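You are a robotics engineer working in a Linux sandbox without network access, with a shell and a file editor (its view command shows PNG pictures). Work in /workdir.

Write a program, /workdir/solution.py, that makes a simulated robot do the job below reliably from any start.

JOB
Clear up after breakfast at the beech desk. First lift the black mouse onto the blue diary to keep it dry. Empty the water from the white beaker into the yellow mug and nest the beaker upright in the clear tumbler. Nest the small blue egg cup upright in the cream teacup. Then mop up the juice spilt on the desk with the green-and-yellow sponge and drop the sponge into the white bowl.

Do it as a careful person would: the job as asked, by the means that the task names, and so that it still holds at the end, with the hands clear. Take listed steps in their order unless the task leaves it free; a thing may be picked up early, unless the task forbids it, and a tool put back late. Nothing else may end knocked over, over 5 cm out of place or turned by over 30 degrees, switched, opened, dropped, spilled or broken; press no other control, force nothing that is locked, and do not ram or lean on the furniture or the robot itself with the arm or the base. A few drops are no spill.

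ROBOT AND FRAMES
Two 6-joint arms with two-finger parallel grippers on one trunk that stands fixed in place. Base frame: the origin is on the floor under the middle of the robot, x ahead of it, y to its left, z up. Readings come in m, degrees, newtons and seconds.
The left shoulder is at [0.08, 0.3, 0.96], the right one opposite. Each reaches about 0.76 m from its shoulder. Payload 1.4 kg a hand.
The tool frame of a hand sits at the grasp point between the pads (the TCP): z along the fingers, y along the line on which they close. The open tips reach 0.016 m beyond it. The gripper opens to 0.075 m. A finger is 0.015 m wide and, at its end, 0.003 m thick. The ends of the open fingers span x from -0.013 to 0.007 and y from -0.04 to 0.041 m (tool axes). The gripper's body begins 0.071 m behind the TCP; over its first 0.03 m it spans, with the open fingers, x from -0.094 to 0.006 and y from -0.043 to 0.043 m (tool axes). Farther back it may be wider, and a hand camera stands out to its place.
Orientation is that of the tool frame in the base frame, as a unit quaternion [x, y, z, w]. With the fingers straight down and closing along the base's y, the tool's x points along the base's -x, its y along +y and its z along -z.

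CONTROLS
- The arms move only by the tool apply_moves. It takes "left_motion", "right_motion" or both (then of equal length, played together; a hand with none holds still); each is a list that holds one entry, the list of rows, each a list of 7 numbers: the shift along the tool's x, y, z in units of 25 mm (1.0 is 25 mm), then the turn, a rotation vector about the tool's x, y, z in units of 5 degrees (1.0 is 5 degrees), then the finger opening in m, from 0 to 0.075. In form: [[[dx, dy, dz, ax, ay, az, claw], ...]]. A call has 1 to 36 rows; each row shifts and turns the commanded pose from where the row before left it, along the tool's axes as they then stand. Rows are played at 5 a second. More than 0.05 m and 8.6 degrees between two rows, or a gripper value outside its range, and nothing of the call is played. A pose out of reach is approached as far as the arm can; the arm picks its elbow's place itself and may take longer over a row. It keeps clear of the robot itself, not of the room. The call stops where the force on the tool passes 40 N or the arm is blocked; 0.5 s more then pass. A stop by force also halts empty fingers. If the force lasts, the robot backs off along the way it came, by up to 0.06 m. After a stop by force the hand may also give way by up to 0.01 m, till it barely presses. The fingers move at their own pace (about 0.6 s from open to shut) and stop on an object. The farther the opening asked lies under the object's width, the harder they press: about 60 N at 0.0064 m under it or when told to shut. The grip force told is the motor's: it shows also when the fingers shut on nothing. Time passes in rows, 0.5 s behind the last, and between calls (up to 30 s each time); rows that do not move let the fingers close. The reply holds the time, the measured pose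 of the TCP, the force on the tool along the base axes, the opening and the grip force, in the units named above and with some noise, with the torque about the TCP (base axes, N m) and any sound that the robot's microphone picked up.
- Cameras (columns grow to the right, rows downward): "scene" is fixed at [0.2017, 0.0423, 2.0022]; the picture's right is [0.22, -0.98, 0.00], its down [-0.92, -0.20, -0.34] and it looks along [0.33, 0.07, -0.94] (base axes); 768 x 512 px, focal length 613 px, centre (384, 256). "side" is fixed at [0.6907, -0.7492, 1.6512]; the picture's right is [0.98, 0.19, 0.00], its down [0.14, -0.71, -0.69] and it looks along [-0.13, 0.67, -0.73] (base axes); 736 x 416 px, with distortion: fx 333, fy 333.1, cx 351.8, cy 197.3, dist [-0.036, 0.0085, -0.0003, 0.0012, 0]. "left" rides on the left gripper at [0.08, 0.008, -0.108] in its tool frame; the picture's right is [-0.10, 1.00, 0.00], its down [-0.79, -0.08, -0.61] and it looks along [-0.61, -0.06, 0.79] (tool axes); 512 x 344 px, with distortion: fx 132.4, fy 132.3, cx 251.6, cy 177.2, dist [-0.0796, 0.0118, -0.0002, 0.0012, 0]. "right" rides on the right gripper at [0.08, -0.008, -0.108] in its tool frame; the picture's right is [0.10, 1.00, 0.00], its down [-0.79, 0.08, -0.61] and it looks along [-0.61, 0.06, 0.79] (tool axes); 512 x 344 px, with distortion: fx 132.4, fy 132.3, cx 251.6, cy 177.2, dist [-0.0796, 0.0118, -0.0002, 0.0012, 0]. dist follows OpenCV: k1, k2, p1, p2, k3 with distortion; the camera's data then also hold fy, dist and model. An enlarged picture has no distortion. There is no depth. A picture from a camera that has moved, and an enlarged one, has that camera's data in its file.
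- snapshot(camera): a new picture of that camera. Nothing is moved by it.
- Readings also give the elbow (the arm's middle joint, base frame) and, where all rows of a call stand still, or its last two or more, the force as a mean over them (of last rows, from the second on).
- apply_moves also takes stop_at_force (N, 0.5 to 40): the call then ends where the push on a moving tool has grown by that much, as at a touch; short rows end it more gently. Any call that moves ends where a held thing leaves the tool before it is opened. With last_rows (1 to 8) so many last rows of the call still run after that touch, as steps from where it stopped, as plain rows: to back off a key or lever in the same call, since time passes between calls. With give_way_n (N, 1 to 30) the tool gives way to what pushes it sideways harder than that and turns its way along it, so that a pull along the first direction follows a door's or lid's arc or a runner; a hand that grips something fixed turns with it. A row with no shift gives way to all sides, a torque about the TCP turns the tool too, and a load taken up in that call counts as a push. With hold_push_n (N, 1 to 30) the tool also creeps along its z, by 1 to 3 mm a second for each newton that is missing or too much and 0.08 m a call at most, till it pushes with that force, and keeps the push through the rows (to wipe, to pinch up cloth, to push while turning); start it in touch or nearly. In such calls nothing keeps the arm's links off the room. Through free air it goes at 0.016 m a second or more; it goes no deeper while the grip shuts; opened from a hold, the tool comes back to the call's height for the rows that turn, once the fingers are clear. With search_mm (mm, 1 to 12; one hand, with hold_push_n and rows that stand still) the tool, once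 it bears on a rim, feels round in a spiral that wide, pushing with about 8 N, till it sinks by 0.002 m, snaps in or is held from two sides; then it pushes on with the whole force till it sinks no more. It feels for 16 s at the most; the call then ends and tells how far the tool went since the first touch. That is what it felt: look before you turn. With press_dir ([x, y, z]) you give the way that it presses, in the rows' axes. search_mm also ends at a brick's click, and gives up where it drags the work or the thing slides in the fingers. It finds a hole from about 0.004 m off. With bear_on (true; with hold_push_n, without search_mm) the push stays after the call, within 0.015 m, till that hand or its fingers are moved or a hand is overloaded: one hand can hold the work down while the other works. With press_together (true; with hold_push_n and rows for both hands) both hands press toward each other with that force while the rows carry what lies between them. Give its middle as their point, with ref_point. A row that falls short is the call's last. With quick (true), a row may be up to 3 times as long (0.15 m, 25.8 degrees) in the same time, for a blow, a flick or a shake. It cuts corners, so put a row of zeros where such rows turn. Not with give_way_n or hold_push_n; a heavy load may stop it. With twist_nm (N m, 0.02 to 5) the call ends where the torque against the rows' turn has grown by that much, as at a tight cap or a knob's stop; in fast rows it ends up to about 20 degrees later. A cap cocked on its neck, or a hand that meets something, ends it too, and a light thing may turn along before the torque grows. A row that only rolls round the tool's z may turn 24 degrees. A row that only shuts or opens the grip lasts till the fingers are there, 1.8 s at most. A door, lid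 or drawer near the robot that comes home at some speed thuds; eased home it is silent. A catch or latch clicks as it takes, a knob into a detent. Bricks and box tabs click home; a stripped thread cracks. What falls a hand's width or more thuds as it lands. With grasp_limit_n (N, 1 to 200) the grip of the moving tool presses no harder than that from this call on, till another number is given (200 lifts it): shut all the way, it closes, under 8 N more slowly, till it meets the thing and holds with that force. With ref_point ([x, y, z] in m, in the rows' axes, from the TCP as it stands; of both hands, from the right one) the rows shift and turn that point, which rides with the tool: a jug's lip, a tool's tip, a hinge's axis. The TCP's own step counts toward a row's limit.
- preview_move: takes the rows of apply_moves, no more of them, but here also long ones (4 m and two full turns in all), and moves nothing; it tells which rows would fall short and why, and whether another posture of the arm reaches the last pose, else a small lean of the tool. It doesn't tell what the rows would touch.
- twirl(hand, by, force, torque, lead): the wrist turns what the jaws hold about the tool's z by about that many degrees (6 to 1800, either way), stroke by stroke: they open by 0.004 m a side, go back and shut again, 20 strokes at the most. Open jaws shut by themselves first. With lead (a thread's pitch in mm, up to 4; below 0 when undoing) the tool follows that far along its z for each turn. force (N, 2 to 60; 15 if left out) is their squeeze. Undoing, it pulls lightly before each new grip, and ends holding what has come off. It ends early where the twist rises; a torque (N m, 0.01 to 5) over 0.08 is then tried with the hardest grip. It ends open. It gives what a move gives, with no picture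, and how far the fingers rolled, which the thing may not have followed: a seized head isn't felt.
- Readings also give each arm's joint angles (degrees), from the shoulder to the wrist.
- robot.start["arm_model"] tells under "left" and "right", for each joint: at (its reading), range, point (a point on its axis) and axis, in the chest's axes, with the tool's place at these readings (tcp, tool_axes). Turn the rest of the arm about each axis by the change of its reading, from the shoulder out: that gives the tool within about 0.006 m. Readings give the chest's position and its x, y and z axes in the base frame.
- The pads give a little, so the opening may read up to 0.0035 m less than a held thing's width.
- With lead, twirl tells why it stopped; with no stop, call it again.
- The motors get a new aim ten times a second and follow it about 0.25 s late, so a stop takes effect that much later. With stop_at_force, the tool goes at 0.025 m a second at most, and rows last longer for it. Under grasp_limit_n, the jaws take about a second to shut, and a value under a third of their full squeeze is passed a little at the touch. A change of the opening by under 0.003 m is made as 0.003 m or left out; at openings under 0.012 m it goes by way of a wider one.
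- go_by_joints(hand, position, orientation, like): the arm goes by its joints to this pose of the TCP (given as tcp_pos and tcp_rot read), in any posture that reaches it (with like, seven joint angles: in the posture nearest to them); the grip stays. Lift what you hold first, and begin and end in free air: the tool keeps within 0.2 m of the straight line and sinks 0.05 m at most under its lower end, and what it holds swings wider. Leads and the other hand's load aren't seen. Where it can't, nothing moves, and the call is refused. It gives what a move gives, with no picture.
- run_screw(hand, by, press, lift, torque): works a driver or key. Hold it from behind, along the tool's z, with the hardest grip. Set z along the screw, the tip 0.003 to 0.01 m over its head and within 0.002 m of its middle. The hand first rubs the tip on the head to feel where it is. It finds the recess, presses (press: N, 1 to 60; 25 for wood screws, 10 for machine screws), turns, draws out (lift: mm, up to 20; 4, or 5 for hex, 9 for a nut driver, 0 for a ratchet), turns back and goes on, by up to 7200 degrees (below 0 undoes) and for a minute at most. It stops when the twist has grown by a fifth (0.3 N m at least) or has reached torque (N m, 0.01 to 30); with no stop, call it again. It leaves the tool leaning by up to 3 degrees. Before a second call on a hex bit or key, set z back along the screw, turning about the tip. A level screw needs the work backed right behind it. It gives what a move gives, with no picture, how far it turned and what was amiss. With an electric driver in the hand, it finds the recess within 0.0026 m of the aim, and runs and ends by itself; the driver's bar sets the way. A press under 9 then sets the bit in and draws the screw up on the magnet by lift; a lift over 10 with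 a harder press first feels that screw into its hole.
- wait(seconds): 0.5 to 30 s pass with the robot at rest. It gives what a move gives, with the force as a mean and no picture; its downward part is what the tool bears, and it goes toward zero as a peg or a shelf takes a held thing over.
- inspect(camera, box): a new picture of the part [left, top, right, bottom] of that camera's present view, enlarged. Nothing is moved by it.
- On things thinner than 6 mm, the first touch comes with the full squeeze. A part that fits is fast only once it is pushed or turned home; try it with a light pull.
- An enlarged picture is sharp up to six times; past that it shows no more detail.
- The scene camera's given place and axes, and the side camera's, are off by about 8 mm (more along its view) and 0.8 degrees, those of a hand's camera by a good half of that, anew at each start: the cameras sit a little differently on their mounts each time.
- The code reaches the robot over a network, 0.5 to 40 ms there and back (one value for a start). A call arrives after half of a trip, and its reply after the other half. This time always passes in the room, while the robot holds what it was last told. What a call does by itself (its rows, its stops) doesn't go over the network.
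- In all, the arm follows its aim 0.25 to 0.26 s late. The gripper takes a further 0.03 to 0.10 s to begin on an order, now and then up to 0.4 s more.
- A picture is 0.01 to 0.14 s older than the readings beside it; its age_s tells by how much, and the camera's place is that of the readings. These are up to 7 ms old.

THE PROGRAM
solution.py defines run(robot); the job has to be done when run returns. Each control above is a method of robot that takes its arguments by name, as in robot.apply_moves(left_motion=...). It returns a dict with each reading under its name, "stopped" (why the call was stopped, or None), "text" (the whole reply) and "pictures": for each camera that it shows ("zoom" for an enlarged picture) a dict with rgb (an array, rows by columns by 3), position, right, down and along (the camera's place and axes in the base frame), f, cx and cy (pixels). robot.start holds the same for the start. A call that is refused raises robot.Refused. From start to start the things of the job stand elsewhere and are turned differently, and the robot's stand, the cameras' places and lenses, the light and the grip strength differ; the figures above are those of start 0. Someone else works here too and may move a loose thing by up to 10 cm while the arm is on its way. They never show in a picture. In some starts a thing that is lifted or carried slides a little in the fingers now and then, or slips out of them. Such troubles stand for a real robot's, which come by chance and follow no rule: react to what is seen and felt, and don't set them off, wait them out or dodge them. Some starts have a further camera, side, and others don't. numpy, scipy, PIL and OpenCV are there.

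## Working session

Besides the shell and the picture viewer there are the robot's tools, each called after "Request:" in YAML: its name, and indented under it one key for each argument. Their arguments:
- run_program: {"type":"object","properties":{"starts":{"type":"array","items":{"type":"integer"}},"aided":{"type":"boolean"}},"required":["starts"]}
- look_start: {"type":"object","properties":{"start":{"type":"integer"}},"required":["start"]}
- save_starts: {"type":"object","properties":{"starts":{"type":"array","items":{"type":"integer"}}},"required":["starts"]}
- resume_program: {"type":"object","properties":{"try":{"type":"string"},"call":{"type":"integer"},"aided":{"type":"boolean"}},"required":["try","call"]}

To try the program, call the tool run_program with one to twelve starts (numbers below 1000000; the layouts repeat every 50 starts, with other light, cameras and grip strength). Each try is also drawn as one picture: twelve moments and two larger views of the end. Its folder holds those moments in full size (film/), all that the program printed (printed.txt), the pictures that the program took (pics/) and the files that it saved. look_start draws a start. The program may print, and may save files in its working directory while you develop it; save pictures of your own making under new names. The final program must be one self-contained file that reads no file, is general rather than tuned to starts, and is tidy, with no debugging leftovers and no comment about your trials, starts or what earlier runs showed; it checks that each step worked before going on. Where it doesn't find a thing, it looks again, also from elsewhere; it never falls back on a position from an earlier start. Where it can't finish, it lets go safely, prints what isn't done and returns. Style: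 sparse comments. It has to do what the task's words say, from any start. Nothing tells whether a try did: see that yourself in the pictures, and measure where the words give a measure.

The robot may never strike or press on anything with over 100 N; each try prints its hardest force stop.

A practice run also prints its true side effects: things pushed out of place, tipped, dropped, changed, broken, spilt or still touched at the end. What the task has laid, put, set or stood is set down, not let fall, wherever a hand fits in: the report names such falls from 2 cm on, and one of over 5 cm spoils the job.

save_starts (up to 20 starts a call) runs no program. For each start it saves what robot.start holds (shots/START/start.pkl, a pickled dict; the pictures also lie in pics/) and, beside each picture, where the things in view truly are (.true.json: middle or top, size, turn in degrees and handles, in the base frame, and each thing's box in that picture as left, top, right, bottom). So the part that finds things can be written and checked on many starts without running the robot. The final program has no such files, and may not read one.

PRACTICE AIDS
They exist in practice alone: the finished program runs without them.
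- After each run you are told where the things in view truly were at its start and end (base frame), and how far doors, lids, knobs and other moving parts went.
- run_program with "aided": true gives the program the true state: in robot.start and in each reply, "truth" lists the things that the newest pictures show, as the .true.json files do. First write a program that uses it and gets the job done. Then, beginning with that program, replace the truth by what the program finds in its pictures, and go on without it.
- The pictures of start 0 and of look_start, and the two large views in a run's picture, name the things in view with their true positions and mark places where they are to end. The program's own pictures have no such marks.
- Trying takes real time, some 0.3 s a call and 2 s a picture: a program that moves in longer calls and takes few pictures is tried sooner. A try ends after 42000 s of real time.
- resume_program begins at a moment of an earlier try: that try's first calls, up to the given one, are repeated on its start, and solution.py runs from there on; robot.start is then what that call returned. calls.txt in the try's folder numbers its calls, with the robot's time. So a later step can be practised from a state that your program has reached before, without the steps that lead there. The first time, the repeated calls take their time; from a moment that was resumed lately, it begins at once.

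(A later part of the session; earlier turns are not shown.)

```bash
cd /workdir; ls; wc -l src/*; ls /tmp/sv | head -50; ls runs | tail -40
```

```text
build.py
exp
lib
pics
runs
shots
solution.py
src
src_017
src_020
start0
tools
view
   63 src/a_base.py
  112 src/b_shapes.py
  296 src/c_view.py
  120 src/d_arm.py
  277 src/e_survey.py
  274 src/f_hand.py
  321 src/g_plan.py
  486 src/h_job.py
 1949 total
017_start1.pkl
017_start10.pkl
017_start17.pkl
017_start2.pkl
017_start23.pkl
017_start39.pkl
017_start4.pkl
017_start7.pkl
020_start0.pkl
020_start14.pkl
020_start15.pkl
020_start18.pkl
020_start22.pkl
020_start24.pkl
020_start26.pkl
020_start6.pkl
021_start58.pkl
021_start61.pkl
021_start63.pkl
021_start66.pkl
021_start69.pkl
021_start70.pkl
021_start71.pkl
021_start75.pkl
022_start127.pkl
022_start128.pkl
022_start129.pkl
022_start130.pkl
022_start131.pkl
022_start132.pkl
022_start133.pkl
022_start134.pkl
017_start23
017_start39
017_start4
017_start7
018_start1
018_start10
018_start17
018_start31
018_start39
018_start7
019_start23
019_start31
019_start39
019_start4
019_start7
019_start89
020_start0
020_start14
020_start15
020_start18
020_start22
020_start24
020_start26
020_start6
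021_start58
021_start61
021_start63
021_start66
021_start69
021_start70
021_start71
021_start75
022_start127
022_start128
022_start129
022_start130
022_start131
022_start132
022_start133
022_start134
```

```bash
cd /workdir; cat src/e_survey.py
```

```text
# ---------------------------------------------------------------- the desk from above

AREA = np.array([[0.9, 0.84, DESK], [0.36, -0.84, DESK]])
NAMES = ("diary", "bowl", "teacup", "mug", "tumbler", "beaker", "egg cup", "mouse", "sponge")
CUPS = NAMES[1:7]
CLUTTER_HEIGHT = 0.04
FAR = 0.85


def flattened(view, lift=0.0, pixel=0.001):
    """A view redrawn as if its camera looked straight down on the desk."""
    place = view.p + UP * lift
    f = (place[2] - DESK) / pixel
    size = tuple(np.round((AREA[0] - AREA[1])[1::-1] / pixel).astype(int))
    centre = (AREA[0] - place)[1::-1] / pixel
    rays = view.R.T @ np.array([[0, -1, centre[1]], [-1, 0, centre[0]], [0, 0, -f]])
    warp = np.array([[view.f, 0, view.centre[0]], [0, view.f, view.centre[1]], [0, 0, 1]]) @ rays
    shown = cv2.blur(np.pad(1 - view.hidden[3:-3, 3:-3], 3), (5, 5))
    rgb, shown = (cv2.warpPerspective(image, warp, size, flags=cv2.INTER_LINEAR | cv2.WARP_INVERSE_MAP)
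                  for image in (view.raw, shown))
    ahead = rays[2, 0] * np.arange(size[0]) + rays[2, 1] * np.arange(size[1])[:, None] + rays[2, 2] > 0
    picture = dict(rgb=rgb, f=f, cx=centre[0] + 0.5, cy=centre[1] + 0.5, position=place,
                   right=[0, -1, 0], down=[-1, 0, 0], along=[0, 0, -1])
    return picture, (shown * ahead).astype(np.float32)


def plan_view(views, lift=0.0):
    """Views from one place joined into one that looks straight down; later ones lie on top of the first."""
    joined, shown = flattened(views[0], lift)
    for view in views[1:]:
        picture, weight = flattened(view, lift)
        if weight.sum() > 100:
            rgb, weight = picture["rgb"], weight[..., None]
            gain = (joined["rgb"] * weight).sum((0, 1)) / (rgb * weight).sum((0, 1))
            joined["rgb"] += (np.minimum(rgb * gain, 255) - joined["rgb"]) * weight
    view = View(joined)
    view.hidden[shown < 0.5] = 1
    return view


def peaks(score, count, apart):
    score, found = score.copy(), []
    for _ in range(count):
        _, value, _, at = cv2.minMaxLoc(score)
        found.append((value, at))
        cv2.circle(score, at, apart, -1, -1)
    return found


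def overlap(patch, other):
    return norm(other - patch.mean(0)).min() < 0.02


class Finder:
    """Looks for things in a plan view."""

    STEP = 2

    def __init__(self, view):
        self.view = view
        small = self.shrink(view.rgb)
        dx, dy = (cv2.Sobel(small, -1, *order) / 4 / (0.5 * norm(small)[..., None] + 40) for order in ((1, 0), (0, 1)))
        strength = (dx * dx + dy * dy).sum(-1) + 0.07 ** 2
        self.edges = (dx * dx - dy * dy).sum(-1) / strength, 2 * (dx * dy).sum(-1) / strength
        self.like = {name: self.shrink(like * (1 - view.hidden)) for name, like in view.like.items()}

    def shrink(self, image):
        return cv2.resize(image, None, fx=1 / self.STEP, fy=1 / self.STEP, interpolation=cv2.INTER_AREA)

    def grid(self, z, extent):
        pixel = self.STEP * (self.view.p[2] - z) / self.view.f
        n = int(extent / pixel) + 1
        down, right = np.mgrid[-n:n + 1, -n:n + 1].astype(np.float32) * pixel
        return -down, -right

    def mean(self, image, kernel):
        return cv2.filter2D(image, -1, kernel.astype(np.float32) / kernel.sum(), borderType=cv2.BORDER_CONSTANT)

    def place(self, at, z, foot):
        return self.view.on_plane((np.array(at) + 0.5) * self.STEP - 0.5, z) * [1, 1, 0] + UP * foot

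    def cups(self, name, foot):
        cup = Thing(name, UP * foot)
        x, y = self.grid(cup.top[2], cup.radius + 0.02)
        r = np.hypot(x, y) + 1e-6
        ring = np.exp(-0.5 * ((r - cup.radius + 0.001) / 0.0015) ** 2)
        kernels = (y * y - x * x) / r ** 2, 2 * x * y / r ** 2
        score = sum(cv2.filter2D(e, -1, (ring * k / ring.sum()).astype(np.float32)) for e, k in zip(self.edges, kernels))
        if name != "tumbler":
            score *= ramp(self.mean(self.like["white"], r < cup.radius - 0.003), 0.0, 0.4)
        if name in ("mug", "egg cup"):
            coloured = ramp(self.mean(self.like[HUE[name]], r < cup.radius + 0.015), -0.01, 0.05)
            # Seen from right above, a cup shows none of its colour.
            score *= np.maximum(coloured, 0.7 * ramp(score, 0.72, 0.84))
        return [(value, Thing(name, self.place(at, cup.top[2], foot))) for value, at in peaks(score, 5, 12) if value > 0.12]

    def blocks(self, name, foot):
        half = PIECES[name][0].max(0)
        z = foot + half[2] * (0.5 if name == "mouse" else 1)
        x, y = self.grid(z, norm(half[:2]) + 0.01)
        scores, yaws = [], np.arange(0, 180, 7.5 if name == "diary" else 15)
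        for yaw in yaws:
            c, s, _ = level(yaw)
            a, b = np.abs(c * x + s * y), np.abs(c * y - s * x)
            inner, outer = ((np.hypot if name == "mouse" else np.maximum)(a / (half[0] + m), b / (half[1] + m)) < 1
                            for m in (0, 0.009))
            kernel = inner / inner.sum() - (outer & ~inner) / (outer & ~inner).sum()
            scores.append(cv2.filter2D(self.like[HUE[name]], -1, kernel.astype(np.float32)))
        best = np.argmax(scores, 0)
        return [(value, Thing(name, self.place(at, z, foot), about(2, yaws[best[at[::-1]]])))
                for value, at in peaks(np.max(scores, 0), 3, 25) if value > 0.2]

    def tries(self, name, foot=DESK):
        return (self.cups if name in CUPS else self.blocks)(name, foot)

    def confirm(self, rough, others):
        """Fits a thing to the picture, from other starts too if need be: how well it lies there, and the thing."""
        loose, best = {rough.name: [0.01, 0.01, 0, 0, 0, 0 if rough.name in CUPS else 0.2]}, (0.0, rough)
        for skew, wide in ((0, ()), (0, (22, 15)), (-12, (15,)), (12, (15,))):
            thing = rough.moved(R=about(2, skew) @ rough.R)
            fit(self.view, [thing, *others], loose, reaches=(*wide, 9, 6, 4, 3), only=thing.name)
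            share, size = agreement(self.view, [thing, *others], thing.name).get(thing.name, (0, 0))
            best = max(best, (share * min(1, size / 20), thing), key=lambda pair: pair[0])
            if best[0] > 0.9 or rough.name in CUPS:
                break
        return best

    def find(self, name, others, to_beat, before):
        """The likeliest place of a thing that stands on the desk, apart from the others."""
        best = 0.62, None
        for value, rough in self.tries(name):
            if value > to_beat and all(gap(other, rough.p + UP * 0.01) > 0.012 for other in others):
                share, thing = self.confirm(rough, others)
                stayed = before is not None and norm(before.p - thing.p) < 0.01
                score = share + 0.3 * value + 0.15 * stayed - 0.3 * ramp(thing.p[0], 0.75, 0.82)
                best = max(best, (score, thing), key=lambda pair: pair[0])
        return best[1]

    def guest(self, name, host):
        """How plainly the thing stands on or in its host, and the thing there."""
        for value, thing in self.tries(name, host.p[2] + FLOOR[host.name]) if host else ():
            x, y, _ = np.abs((thing.p - host.p) @ host.R)
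            inside = x < 0.08 and y < 0.035 if host.name == "diary" else np.hypot(x, y) < host.radius - 0.6 * thing.radius
            if inside and value > 0.3:
                return value, thing
        return 0.0, None

    def handle(self, cup, things):
        angles = np.arange(0, 360, 4.0)
        points = cup.p + level(angles)[:, None] * (cup.radius + np.linspace(0.008, 0.022, 5))[:, None]
        bodies = self.covered([thing.moved(handle=False) for thing in things], 2)
        like = self.view.like[HUE[cup.name]] * (1 - bodies) + 0.25 * bodies
        score = sum(sample(like, self.view.project(points + UP * cup.height * part)).mean(1) for part in (0.4, 0.6, 0.8))
        beside = np.maximum(np.roll(score, 6), np.roll(score, -6))
        return float(angles[np.argmax(score + np.roll(score, 1) + np.roll(score, -1) - 2 * beside)])

    def covered(self, things, margin):
        mask = np.zeros_like(self.view.hidden)
        for thing in things:
            for piece in thing.pieces() + thing.handle_piece():
                paint(self.view, mask, piece)
        return cv2.dilate(mask, disc(margin))

    def height_error(self, things):
        """By how much the camera is higher than given, from the sizes of the things."""
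        rows = []
        for name, (P, g, offset, plain) in measure(self.view, things, 4).items():
            if name in ("diary", "bowl", "teacup", "mug", "beaker"):
                lever = np.sum(g * (P - P.mean(0)) * [1, 1, 0], 1)
                shifts = np.c_[g[:, :2]] * np.sqrt(plain)[:, None]
                both = np.c_[lever, offset] * np.sqrt(plain)[:, None]
                rows.append(both - shifts @ np.linalg.lstsq(shifts, both, rcond=None)[0])
        lever, offset = np.concatenate(rows + [[[100.0, 0.0]]]).T
        return -float(lever @ offset / (lever @ lever)) * (self.view.p[2] - DESK)

    def front_edge(self):
        """A point of the desk's front edge, and the level direction from it onto the desk."""
        x, heading = (grid.ravel() for grid in np.meshgrid(np.arange(AREA[1, 0], 0.62, 0.001), np.arange(-10, 10, 0.25)))
        middle, inward = np.c_[x, 0 * x, DESK + 0 * x], level(heading)
        points = middle[:, None] + np.cross(UP, inward)[:, None] * np.linspace(-0.55, 0.6, 24)[:, None]
        step = self.view.like["wood"] * np.log(self.view.rgb[..., 1] + 20)
        inside, beyond = (sample(step, self.view.project(points + inward[:, None] * d)) for d in (0.002, -0.002))
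        k = np.argmax((inside - beyond).mean(1))
        return middle[k], inward[k]

    def on_desk(self, edge, margin):
        down, right = np.indices(self.view.hidden.shape)
        return (self.view.on_plane(np.dstack([right, down]), DESK) - edge[0]) @ edge[1] > margin

    def clutter(self, things, edge):
        """Distance from whatever else stands on the desk."""
        other = (self.view.like["wood"] < 0.3) & (self.covered(things, 9) < 0.5) & self.on_desk(edge, 0.03)
        other = cv2.morphologyEx((other & (self.view.hidden < 0.5)).astype(np.uint8), cv2.MORPH_OPEN, disc(5))
        return cv2.distanceTransform(1 - other, cv2.DIST_L2, 5) * (self.view.p[2] - DESK) / self.view.f

    def wet(self, things, edge):
        """Patches of the desk within a grey line, as a liquid has at its rim: their points, and how like a puddle each is."""
        bare = (self.view.like["wood"] > 0.3) & (self.covered(things, 3) < 0.5) & self.on_desk(edge, 0.002)
        bare = cv2.morphologyEx((bare & (self.view.hidden < 0.5)).astype(np.uint8), cv2.MORPH_CLOSE, disc(1))
        inner = cv2.erode(bare, disc(3)) > 0
        if not inner.any():
            return []
        depth = cv2.GaussianBlur(np.log((self.view.rgb[..., 0] + 4) / (self.view.rgb[..., 2] + 4)), (0, 0), 0.9)
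        line = cv2.morphologyEx(depth, cv2.MORPH_BLACKHAT, disc(5)) * inner
        grain = max(np.percentile(line[inner], 85), 0.012)
        count, labels = cv2.connectedComponents(cv2.dilate((line > 1.8 * grain).astype(np.uint8), disc(2)))
        patches = []
        for k in np.flatnonzero(np.bincount(labels[line > 3 * grain], minlength=count)[1:] > 8) + 1:
            hull = cv2.convexHull(cv2.findNonZero((labels == k).astype(np.uint8)))
            patch, likeness = cv2.fillConvexPoly(np.zeros_like(bare), hull, 1), 0.0
            inward = cv2.distanceTransform(patch, cv2.DIST_L2, 3)
            rim, core = inner & (inward > 1) & (inward < 5), inner & (inward > 12)
            around = inner & (cv2.dilate(patch, np.ones((21, 21))) > patch)
            if rim.any() and core.any() and around.any():
                lined = np.mean(labels[rim] > 0) - 2 * np.mean(labels[core] > 0)
                likeness = lined * ramp(np.median(depth[core]) - np.median(depth[around]), 0.01, 0.05)
            patches.append((self.desk_points(patch), likeness))
        return patches

    def desk_points(self, mask):
        down, right = np.nonzero(mask[::3, ::3])
        return self.view.on_plane(3 * np.c_[right, down], DESK)

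    def puddle(self, patches, things):
        """The patch that is most like a puddle, with what things may hide of it."""
        scores = [likeness * min(len(points), 700) * (points[:, 0].mean() < 0.78) for points, likeness in patches]
        if max(scores, default=0) < 100:
            return None
        middle = patches[np.argmax(scores)][0].mean(0)
        points = np.concatenate([points for points, _ in patches if norm(points.mean(0) - middle) < 0.06])
        middle, radius = cv2.minEnclosingCircle(points[:, :2].astype(np.float32))
        hidden = self.desk_points(self.covered(things, 6))
        hidden = hidden[norm(hidden[:, :2] - middle) < radius]
        for thing in things:
            hidden = hidden[gap(thing, hidden) > 0.008]
        mask = np.zeros_like(self.view.hidden)
        paint(self.view, mask, np.r_[points, hidden])
        return self.desk_points(mask)


class Scene:
    """What stands where."""

    def __init__(self):
        self.things = {}
        self.hosts = {}
        self.view = self.edge = self.clutter = None

    def without(self, name):
        rest = copy.copy(self)
        rest.things = {other: thing for other, thing in self.things.items() if other != name}
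        return rest

    def adding(self, thing):
        more = copy.copy(self)
        more.things = {**self.things, thing.name: thing}
        return more

    def clutter_gap(self, points):
        flat = points.reshape(-1, 3) * [1, 1, 0] + UP * DESK
        right, down = np.clip(np.round(self.view.project(flat)), 0, self.view.size - 1).astype(int).T
        return outside(self.clutter[down, right].reshape(points.shape[:-1]) - 0.001, points[..., 2] - DESK - CLUTTER_HEIGHT)

    def gaps(self, points, skip=(), hollow=()):
        """How far the points are from everything but the desk top."""
        least = np.minimum(self.clutter_gap(points), FAR - points[..., 0])
        for name, thing in self.things.items():
            if name not in skip:
                near = norm(points - thing.p) < thing.radius + thing.height + 0.06
                if near.any():
                    least[near] = np.minimum(least[near], gap(thing, points[near], name in hollow))
        return least

    def desk_gaps(self, points):
        return outside(points[..., 2] - DESK, (self.edge[0] - points) @ self.edge[1])
```

```bash
cd /workdir; cat src/h_job.py
```

```text
# ---------------------------------------------------------------- the job

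HOSTS = {"mouse": "diary", "beaker": "tumbler", "egg cup": "teacup", "sponge": "bowl"}
RELAY = 40.0


class Job:
    def __init__(self, robot):
        self.robot = robot
        self.offsets = Offsets()
        self.hands = [Hand(robot, name, self.offsets) for name in ("left", "right")]
        self.scene = Scene()
        self.lift = None
        self.puddle = self.wet = None
        self.rounds = 0
        self.poured = self.made_way = False
        self.worst_pour = 12.0
        self.doubts = []

    # -- seeing

    def zoom(self, camera, box):
        return self.robot.inspect(camera=camera, box=[int(v) for v in box])["pictures"]["zoom"]

    def overhead(self):
        """The overhead camera's whole view, and enlarged ones of the desk."""
        view, tiles = View(self.robot.snapshot(camera="scene")["pictures"]["scene"]), []
        x, y = grid(np.arange(0.46, 0.79, 0.02), np.arange(-0.6, 0.7, 0.02))
        seen = view.project(np.c_[x, y, 0 * x + DESK + 0.04])
        for corner in np.array(grid(range(3), range(3))).T * view.size * 0.325:
            if np.all((seen > corner + 8) & (seen < corner + view.size * 0.35 - 8), 1).any():
                tiles.append(View(self.zoom("scene", np.r_[corner, corner + view.size * 0.35])))
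        return [view, *tiles]

    def survey(self):
        """Draws the hands back and finds everything from above."""
        for hand in self.hands:
            self.park(hand)
        views = self.overhead()
        if self.lift is None:
            finder = Finder(plan_view(views))
            self.lift = finder.height_error(list(self.locate(finder, {}).values()))
        finder = Finder(plan_view(views, self.lift))
        scene, before = self.scene, self.scene.things
        scene.hosts = {}
        scene.things = self.locate(finder, {})
        self.doubts = [name for name in self.doubts
                       if name in before and name in scene.things and norm(before[name].p - scene.things[name].p) < 0.01]
        scene.view, scene.edge = finder.view, scene.edge or finder.front_edge()
        scene.clutter = finder.clutter(list(scene.things.values()), scene.edge)
        self.find_juice(finder)

    def locate(self, finder, known):
        """Adds what the finder sees to the things already known."""
        found = dict(known)
        held = [hand.held.name for hand in self.hands if hand.held]
        for name in NAMES:
            if name not in held and name not in found:
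                value, guest = finder.guest(name, found.get(HOSTS.get(name)))
                thing = finder.find(name, list(found.values()), value, self.scene.things.get(name)) or guest
                self.scene.hosts.pop(name, None)
                if thing:
                    found[name] = thing
                    if thing is guest:
                        self.scene.hosts[name] = HOSTS[name]
        for name in HANDLE:
            if name in found and name not in known:
                found[name].handle = finder.handle(found[name], list(found.values()))
        return found

    def find_juice(self, finder):
        """Finds the puddle and, once it has been mopped, what is left of it."""
        if self.rounds and self.wet is not None:
            return
        things = list(self.scene.things.values())
        patches = finder.wet(things, self.scene.edge)
        if not self.rounds:
            seen = finder.puddle(patches, things)
            if self.puddle is None or (seen is not None and len(seen) > len(self.puddle) and overlap(seen, self.puddle)):
                self.puddle = self.wet = seen
        else:
            near = [points for points, _ in patches if overlap(points, self.puddle)]
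            self.wet = np.concatenate([np.zeros((0, 3)), *near])

    def seek(self, found):
        """Looks over the desk with the hands' cameras till found() holds."""
        for y, hand in itertools.product((0.3, 0.1, 0.5), self.hands):
            if found():
                break
            if hand.held is None:
                self.get_ready(hand)
                place = np.array([0.56, hand.side * y, 1.03])
                hand.travel(self.scene, (place, tool(hand.outward(place), 38)), self.pace(hand), must=True)
                finder = Finder(plan_view([self.look(hand, check=False)]))
                self.scene.things = self.locate(finder, self.scene.things)
                if self.puddle is None:
                    self.find_juice(finder)
                self.park(hand)
        return found()

    def need(self, name):
        if not self.seek(lambda: name in self.scene.things):
            raise Hopeless("the %s is not to be seen" % name)
        return self.scene.things[name]

    def hand_view(self, hand):
        """The hand camera's picture, placed in tool axes, with the hand itself masked."""
        view = tool_view(self.zoom(hand.name, WIDE_BOX), *hand.read)
        view.p = view.p + hand.mount
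        for block in hand_blocks(hand.width):
            paint(view, view.hidden, block)
        return view

    def look_at_load(self, hand, view):
        """Finds how the held thing lies in the fingers: about as before, unless a slide fits much better."""
        best = 0.45, hand.held
        for scale, doubt in ((0.25, 0.0), (1.3, 0.1)):
            seen = copy.copy(view)
            spread = np.diag(np.square([0.006 * scale, 0.001, 0.006 * scale, 0.04 * scale, 0.12 * scale, 0.05 * scale]))
            fit(seen, [hand.held], {}, spread, np.zeros(3), start=search(seen, [hand.held], spread, np.zeros(3)))
            share, size = agreement(seen, [hand.held]).get(hand.held.name, (0, 0))
            if share - doubt > best[0] and size > 20:
                back = view.R @ seen.R.T
                best = share, hand.held.moved(view.p + back @ (hand.held.p - seen.p), back @ hand.held.R)
            if best[0] > 0.85:
                break
        hand.held = best[1]

    def look(self, hand, focus=None, load=True, check=True):
        """Finds the hand's true pose from the things in its picture, and checks that they have stayed."""
        view = self.hand_view(hand)
        if hand.held:
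            if load:
                self.look_at_load(hand, view)
            for piece in hand.held.pieces():
                paint(view, view.hidden, piece)
            view.hidden = cv2.dilate(view.hidden, disc(3))
        spread = self.offsets.fade(hand, hand.q)
        p, R = hand.pose
        place, axes = p + R @ view.p, R @ view.R
        view.p, view.R = place, axes
        things = [thing.moved() for thing in self.scene.things.values()]
        loose = {thing.name: np.array([0.001, 0.001, 0, 0, 0, 0 if thing.name in CUPS else 0.015]) for thing in things}
        for name in loose:
            if name == focus:
                loose[name] *= 2.5
            elif name in self.scene.hosts:
                loose[name] = np.array([0.005] * 3 + [0.08] * 3)
        _, left = fit(view, things, loose, spread, p, start=search(view, things, spread, p))
        shares = agreement(view, things)
        for thing in things if check else ():
            share, size = shares.get(thing.name, (1, 0))
            if thing.name == focus:
                amiss = share < (0.55, 0.3, 0)[self.doubts.count(focus)]
            else:
                settled = thing.name in (*self.doubts, *self.scene.hosts, *self.scene.hosts.values())
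                amiss = share < 0.2 and norm((thing.p - p)[:2]) < 0.13 and not settled
            if amiss and size > 22:
                self.doubts.append(thing.name)
                raise Trouble("the %s is not where it was" % thing.name)
        if sum(share * min(size, 60) for share, size in shares.values()) > 25:
            rotation = view.R @ axes.T
            self.offsets.learn(hand, hand.q, np.r_[view.p - rotation @ (place - p) - p, turn_of(rotation)], left)
            for thing in things:
                if thing.name == focus and shares.get(focus, (0, 0))[0] > 0.4:
                    self.scene.things[focus] = thing
        return view

    def get_ready(self, hand):
        """Finds where the hand's camera sits, and roughly where the hand is."""
        if hand.mount is not None:
            return
        places = np.array([[0.45, hand.side * y, 0.925] for y in np.arange(0.14, 0.5, 0.03)])
        behind = places[:, None] * [1, 1, 0] + [[x, y, DESK] for x in (0.07, 0.11) for y in (-0.08, 0.08)]
        dark = self.scene.things.get("mouse")
        order = np.abs(np.abs(places[:, 1]) - 0.32) - (10 * np.minimum(gap(dark, behind).min(1), 0.04) if dark else 0)
        best = 0, np.zeros(3)
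        for k in np.argsort(order)[:6:2]:
            hand.move((places[k], tool(0, 5)), speed=0.22)
            error, share = mount_error(tool_view(self.zoom(hand.name, FINGER_BOX), *hand.read), hand.width)
            best = max(best, (share, error), key=lambda pair: pair[0])
            if share > 0.6:
                break
        hand.mount = best[1]
        hand.move((np.array([0.53, hand.side * 0.24, 1.0]), tool(-8 * hand.side, 30)), speed=0.22)
        self.look(hand, check=False)

    # -- moving

    def park(self, hand):
        p, R = hand.pose
        goal = np.array([0.3, hand.side * 0.3, 0.96]), tool(0, 15)
        if hand.held:
            R = about(2, -bearing(np.cross(R[:, 1], UP))) @ R
            places = np.array([[x, hand.side * 0.32, 0.97] for x in np.arange(0.31, 0.45, 0.02)])
            goal = places[np.argmax(np.minimum(hand.joints(places, R)[1], 8))], R
        if norm(p - goal[0]) < 0.04:
            return
        if self.scene.view is None:
            hand.move(goal, speed=0.22)
        else:
            hand.travel(self.scene, goal, self.pace(hand), must=True)

    def pace(self, hand):
        if hand.held is None:
            return 0.22
        return 0.09 if hand.held.name == "beaker" and not self.poured else 0.15

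    def approach(self, hand, aim, focus):
        """Brings the hand to aim(), with a look on the way if that leads down between things."""
        poses = hand.free_route(self.scene, aim())
        if way_length(*poses[-2:]) > 0.025:
            hand.move(*poses[:-1], speed=self.pace(hand))
            self.look(hand, focus)
            poses = poses[-1:]
        hand.move(*poses[:-1], aim(), speed=min(self.pace(hand), 0.12 if len(poses) == 1 else 1))
        self.look(hand, focus)

    def line_up(self, hand, aim, focus, within=(0.004, 0.002, 0.005), inside=False, there=False):
        """Goes to aim() till a look finds the hand there: within so much ahead, aside and in height."""
        for count in range(4):
            if count or not there:
                hand.move(aim(), speed=0.07)
            self.look(hand, focus, load=not inside, check=not inside)
            (p, R), goal = hand.pose, aim()[0]
            miss = np.abs((goal - p) @ about(2, bearing(np.cross(R[:, 1], UP)))) / within
            if miss.max() < 1:
                break
        if miss.max() > 3:
            raise Trouble("the %s hand does not get to its place" % hand.name)

    def following(self, name, p, R):
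        """A pose that goes along with a thing as looks find it more exactly."""
        first = self.scene.things.get(name)

        def aim(lift=0.0):
            if first is None:
                return p + UP * lift, R
            now = self.scene.things[name]
            rotation = now.R @ first.R.T
            return now.p + rotation @ (p - first.p) + UP * lift, rotation @ R
        return aim

    def nudge(self, hand, name, opening, poses):
        aim = self.following(name, *poses[0])
        hand.opening = opening
        self.approach(hand, lambda: aim(0.035), name)
        self.line_up(hand, aim, name, (0.005, 0.004, 0.005))
        shift = aim()[0] - poses[0][0]
        hand.move((poses[1][0] + shift, poses[1][1]), speed=0.04, pressing=True)
        hand.move(*[(p + shift, R) for p, R in poses[2:]], speed=0.07, pressing=True)
        hand.rise(0.06)

    def easiest(self, scene, name, later, may_nudge=True):
        plans = [(*taking(hand, scene, scene.things[name], later, may_nudge), hand) for hand in self.hands]
        return min(plans, key=lambda plan: plan[0])

    def take(self, name, later):
        """Picks a thing up, so that what comes later is easy. Returns the hand."""
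        for hand in self.hands:
            if hand.mount is None:
                self.get_ready(hand)
                self.park(hand)
        for tries_left in range(5, -1, -1):
            self.need(name)
            cost, grip, nudge, hand = self.easiest(self.scene, name, later, tries_left > 0)
            if cost > 10 and self.make_way(name, later, cost):
                continue
            if cost >= NO / 2:
                raise Hopeless("no hand gets at the %s" % name)
            if grip:
                self.grasp(hand, name, *grip)
                return hand
            self.nudge(hand, name, *nudge)
            self.survey()
        raise Hopeless("the %s stays awkward to take" % name)

    def make_way(self, name, later, cost):
        """Moves the egg cup aside if it stands where the hand has to go."""
        thing, cup = self.scene.things[name], self.scene.things.get("egg cup")
        if self.made_way or cup in (None, thing) or cup.name in self.scene.hosts or norm(cup.p - thing.p) > 0.22:
            return False
        easier, _, _, hand = self.easiest(self.scene.without(cup.name), name, later)
        if easier > cost - 8 or self.easiest(self.scene, cup.name, lambda *_: 0)[0] > 7:
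            return False
        radius, angle = grid(np.arange(0, 0.17, 0.02), hand.outward(thing.p) + np.arange(120, 241, 10))
        self.set_aside(self.take(cup.name, lambda *_: 0), cup.p, thing.p + level(angle) * radius[:, None])
        self.made_way = True
        self.survey()
        return True

    def grasp(self, hand, name, p, R):
        aim = self.following(name, p, R)
        hand.opening = OPEN
        self.approach(hand, lambda: aim(HOVER), name)
        for _ in range(3):
            self.line_up(hand, lambda: aim(0.032), name)
            hand.move(aim(), speed=0.07, pressing=True)
            if hand.pose[0][2] < aim()[0][2] + 0.008:
                break
            hand.rise(0.025, 0.07)
        else:
            raise Trouble("the fingers do not get down round the %s" % name)
        self.line_up(hand, aim, name, (0.005, 0.003, 0.004), there=True)
        hand.grip(0, grasp_limit_n=GRIP_FORCE[name])
        if hand.width < GRIP_WIDTH[name] * (0.4 if name == "sponge" else 0.8):
            raise Trouble("the fingers missed the %s" % name)
        hand.held, hand.held_width = in_hand(self.scene.things.pop(name), *hand.pose), hand.width
        hand.held.p[1] -= (hand.held.p - hand.held.R[:, 2] * (hand.held.p @ hand.held.R[:, 2]))[1]
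        self.scene.hosts.pop(name, None)
        hand.rise(0.03, 0.06)
        self.look(hand)

    def put(self, hand, host):
        """Stands the held thing on or in a host and lets go."""
        cost, over, _, _ = placing(hand, self.scene, hand.held, host)
        if cost > NO / 2:
            raise Trouble("the %s is out of reach" % host.name)
        self.approach(hand, self.following(host.name, *over), host.name)
        host = self.scene.things.get(host.name, host)
        cost, over, there, short = placing(hand, self.scene, hand.held, host, hand.pose[1])
        if cost > NO / 2:
            raise Trouble("the hand does not fit by the %s" % host.name)
        seat = self.following(host.name, *hand.carried_at(there))

        def aim(lift):
            return hand_pose(hand.held, *seat(lift))

        clear, snug = over[0][2] - there[0][2], host.name in ("teacup", "tumbler")
        within = (0.003, 0.003, 0.005) if snug else (0.006, 0.006, 0.006)
        self.line_up(hand, lambda: aim(clear - 0.008), host.name, within)
        if snug and clear > 0.045:
            self.line_up(hand, lambda: aim(0.02), host.name, within, inside=True)
        hand.move(aim(0 if short else -0.003), speed=0.05, pressing=True)
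        thing, hand.held = hand.carried(), None
        self.scene.things[thing.name] = thing
        hand.grip(hand.width + 0.011 if snug else OPEN)
        hand.rise(0.06, 0.08)
        hand.opening = OPEN

    def set_aside(self, hand, toward, avoid=()):
        avoid = np.array([*avoid, *(() if self.puddle is None else self.puddle[::7])])
        spot = parking_spot(hand, self.scene, hand.held, toward * [1, 1, 0] + UP * DESK, avoid)
        if spot is None:
            raise Trouble("there is no room to put the %s down" % hand.held.name)
        self.put(hand, spot)

    def pour(self, hand, plan):
        def poses():
            p, R = pour_poses(hand.held, self.scene.things["mug"], *plan)
            # The soft arm rises as the beaker gets lighter.
            return list(zip(p - UP * RELIEF[:, None], R))

        self.approach(hand, lambda: poses()[0], "mug")
        self.line_up(hand, lambda: poses()[0], "mug", (0.005, 0.005, 0.007))
        try:
            hand.move(poses()[1], speed=0.1)
            self.look(hand, "mug")
            hand.move(*poses()[2:], speed=0.04)
            for _ in range(3):
                self.robot.wait(seconds=1.5)
                self.look(hand, check=False)
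                self.poured = hand.carried().R[2, 2] < np.cos(np.radians(TILTS[-1] - 7))
                if self.poured:
                    break
                hand.move(poses()[-1], speed=0.06)
        finally:
            if hand.held:
                tilt = np.degrees(np.arccos(hand.carried().R[2, 2]))
                hand.move(*poses()[:max(np.sum(TILTS < tilt - 5), 1)][::-1], speed=0.2)
        if not self.poured:
            raise Trouble("the beaker did not tip far enough")

    def wipe(self, hand, R, first, last):
        def at(place, height):
            return hand_pose(hand.held, place + UP * height, R)

        self.approach(hand, lambda: at(first, 0.025), None)
        beyond = 0.005 * unit(last - first)
        hand.move(at(first, -0.008), speed=0.04, pressing=True)
        hand.move(at(last + beyond, -0.008), speed=0.04, pressing=True)
        hand.move(at(first - beyond, -0.008), speed=0.04, pressing=True)
        hand.rise(0.03, 0.06)

    def still_wet(self):
        return self.puddle is None or self.wet is None or len(self.wet) > 0

    def mop(self, hand):
        while self.still_wet() and self.rounds < 4:
            R, ends = strokes(hand, self.scene, self.wet)
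            for first, last in ends:
                self.wipe(hand, R, first, last)
            self.wet, self.rounds = None, self.rounds + 1
            self.survey()

    # -- the steps

    def effort(self, hand, scene, held):
        """The cost of what is still to be done with a held thing; it is high if the other hand has to take over."""
        cost = min(placing(hand, scene, held, scene.things[HOSTS[held.name]])[0], RELAY)
        if held.name == "beaker" and not self.poured:
            cost += min(pouring(hand, scene, held, scene.things["mug"])[0], self.worst_pour + 8)
        return cost

    def advance(self, name):
        """Takes a thing, uses it and puts it in its place, as far as one hand can."""
        self.need(HOSTS[name])
        to_pour = name == "beaker" and not self.poured
        if to_pour:
            self.need("mug")
        if name == "sponge":
            self.seek(lambda: self.puddle is not None)
        hand = next((hand for hand in self.hands if hand.held), None) or self.take(name, self.effort)
        if hand.held.name != name:
            return self.set_aside(hand, hand.pose[0])
        if to_pour:
            cost, plan = pouring(hand, self.scene, hand.held, self.need("mug"))
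            if cost > self.worst_pour:
                self.worst_pour *= 3
                return self.set_aside(hand, self.need("mug").p * [1, 0, 1])
            self.pour(hand, plan)
        if name == "sponge" and self.puddle is not None:
            self.mop(hand)
        host = self.need(HOSTS[name])
        if placing(hand, self.scene, hand.held, host)[0] > NO / 2:
            return self.set_aside(hand, host.p * [1, 0, 1])
        return self.put(hand, host)

    def recover(self):
        """After a trouble: empty fingers open, and a low hand rises."""
        for hand in self.hands:
            if hand.held and hand.width < 0.55 * hand.held_width:
                hand.held = None
            with contextlib.suppress(Trouble, self.robot.Refused):
                if hand.held is None and hand.width < 0.07:
                    hand.grip(hand.opening or OPEN)
                if hand.pose[0][2] < DESK + 0.1:
                    hand.rise(0.045, 0.06)
                hand.opening = hand.opening if hand.held else OPEN

    def step(self, name):
        """Goes on till the overhead picture shows the thing in its place. Returns what is amiss, if anything."""
        amiss, self.doubts, fresh = "it did not stay there", [], self.scene.view is not None
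        for _ in range(8):
            try:
                if not fresh:
                    self.survey()
                fresh = False
                if not any(hand.held for hand in self.hands):
                    self.need(name)
                    if self.scene.hosts.get(name) == HOSTS[name]:
                        return None
                self.advance(name)
            except Exception as trouble:
                amiss = str(trouble)
                self.recover()
                if isinstance(trouble, Hopeless):
                    break
        self.let_go()
        return amiss

    def let_go(self):
        """Sets down whatever is still held, and draws the hands back."""
        for hand in self.hands:
            for _ in range(3):
                try:
                    if hand.held:
                        self.set_aside(hand, hand.pose[0])
                    self.survey()
                    break
                except Exception:
                    self.recover()

    def run(self):
        reasons = {name: self.step(name) for name in HOSTS}
        undone = ["the %s is not on or in the %s (%s)" % (name, host, reasons[name] or "it is not seen there at the end")
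                  for name, host in HOSTS.items() if self.scene.hosts.get(name) != host]
        undone += ["the beaker is not emptied"] * (not self.poured) + ["the juice is not all mopped up"] * self.still_wet()
        undone += ["the %s is still in the hand" % hand.held.name for hand in self.hands if hand.held]
        print("Not done: " + "; ".join(undone) if undone else "All done.")


def run(robot):
    Job(robot).run()
```

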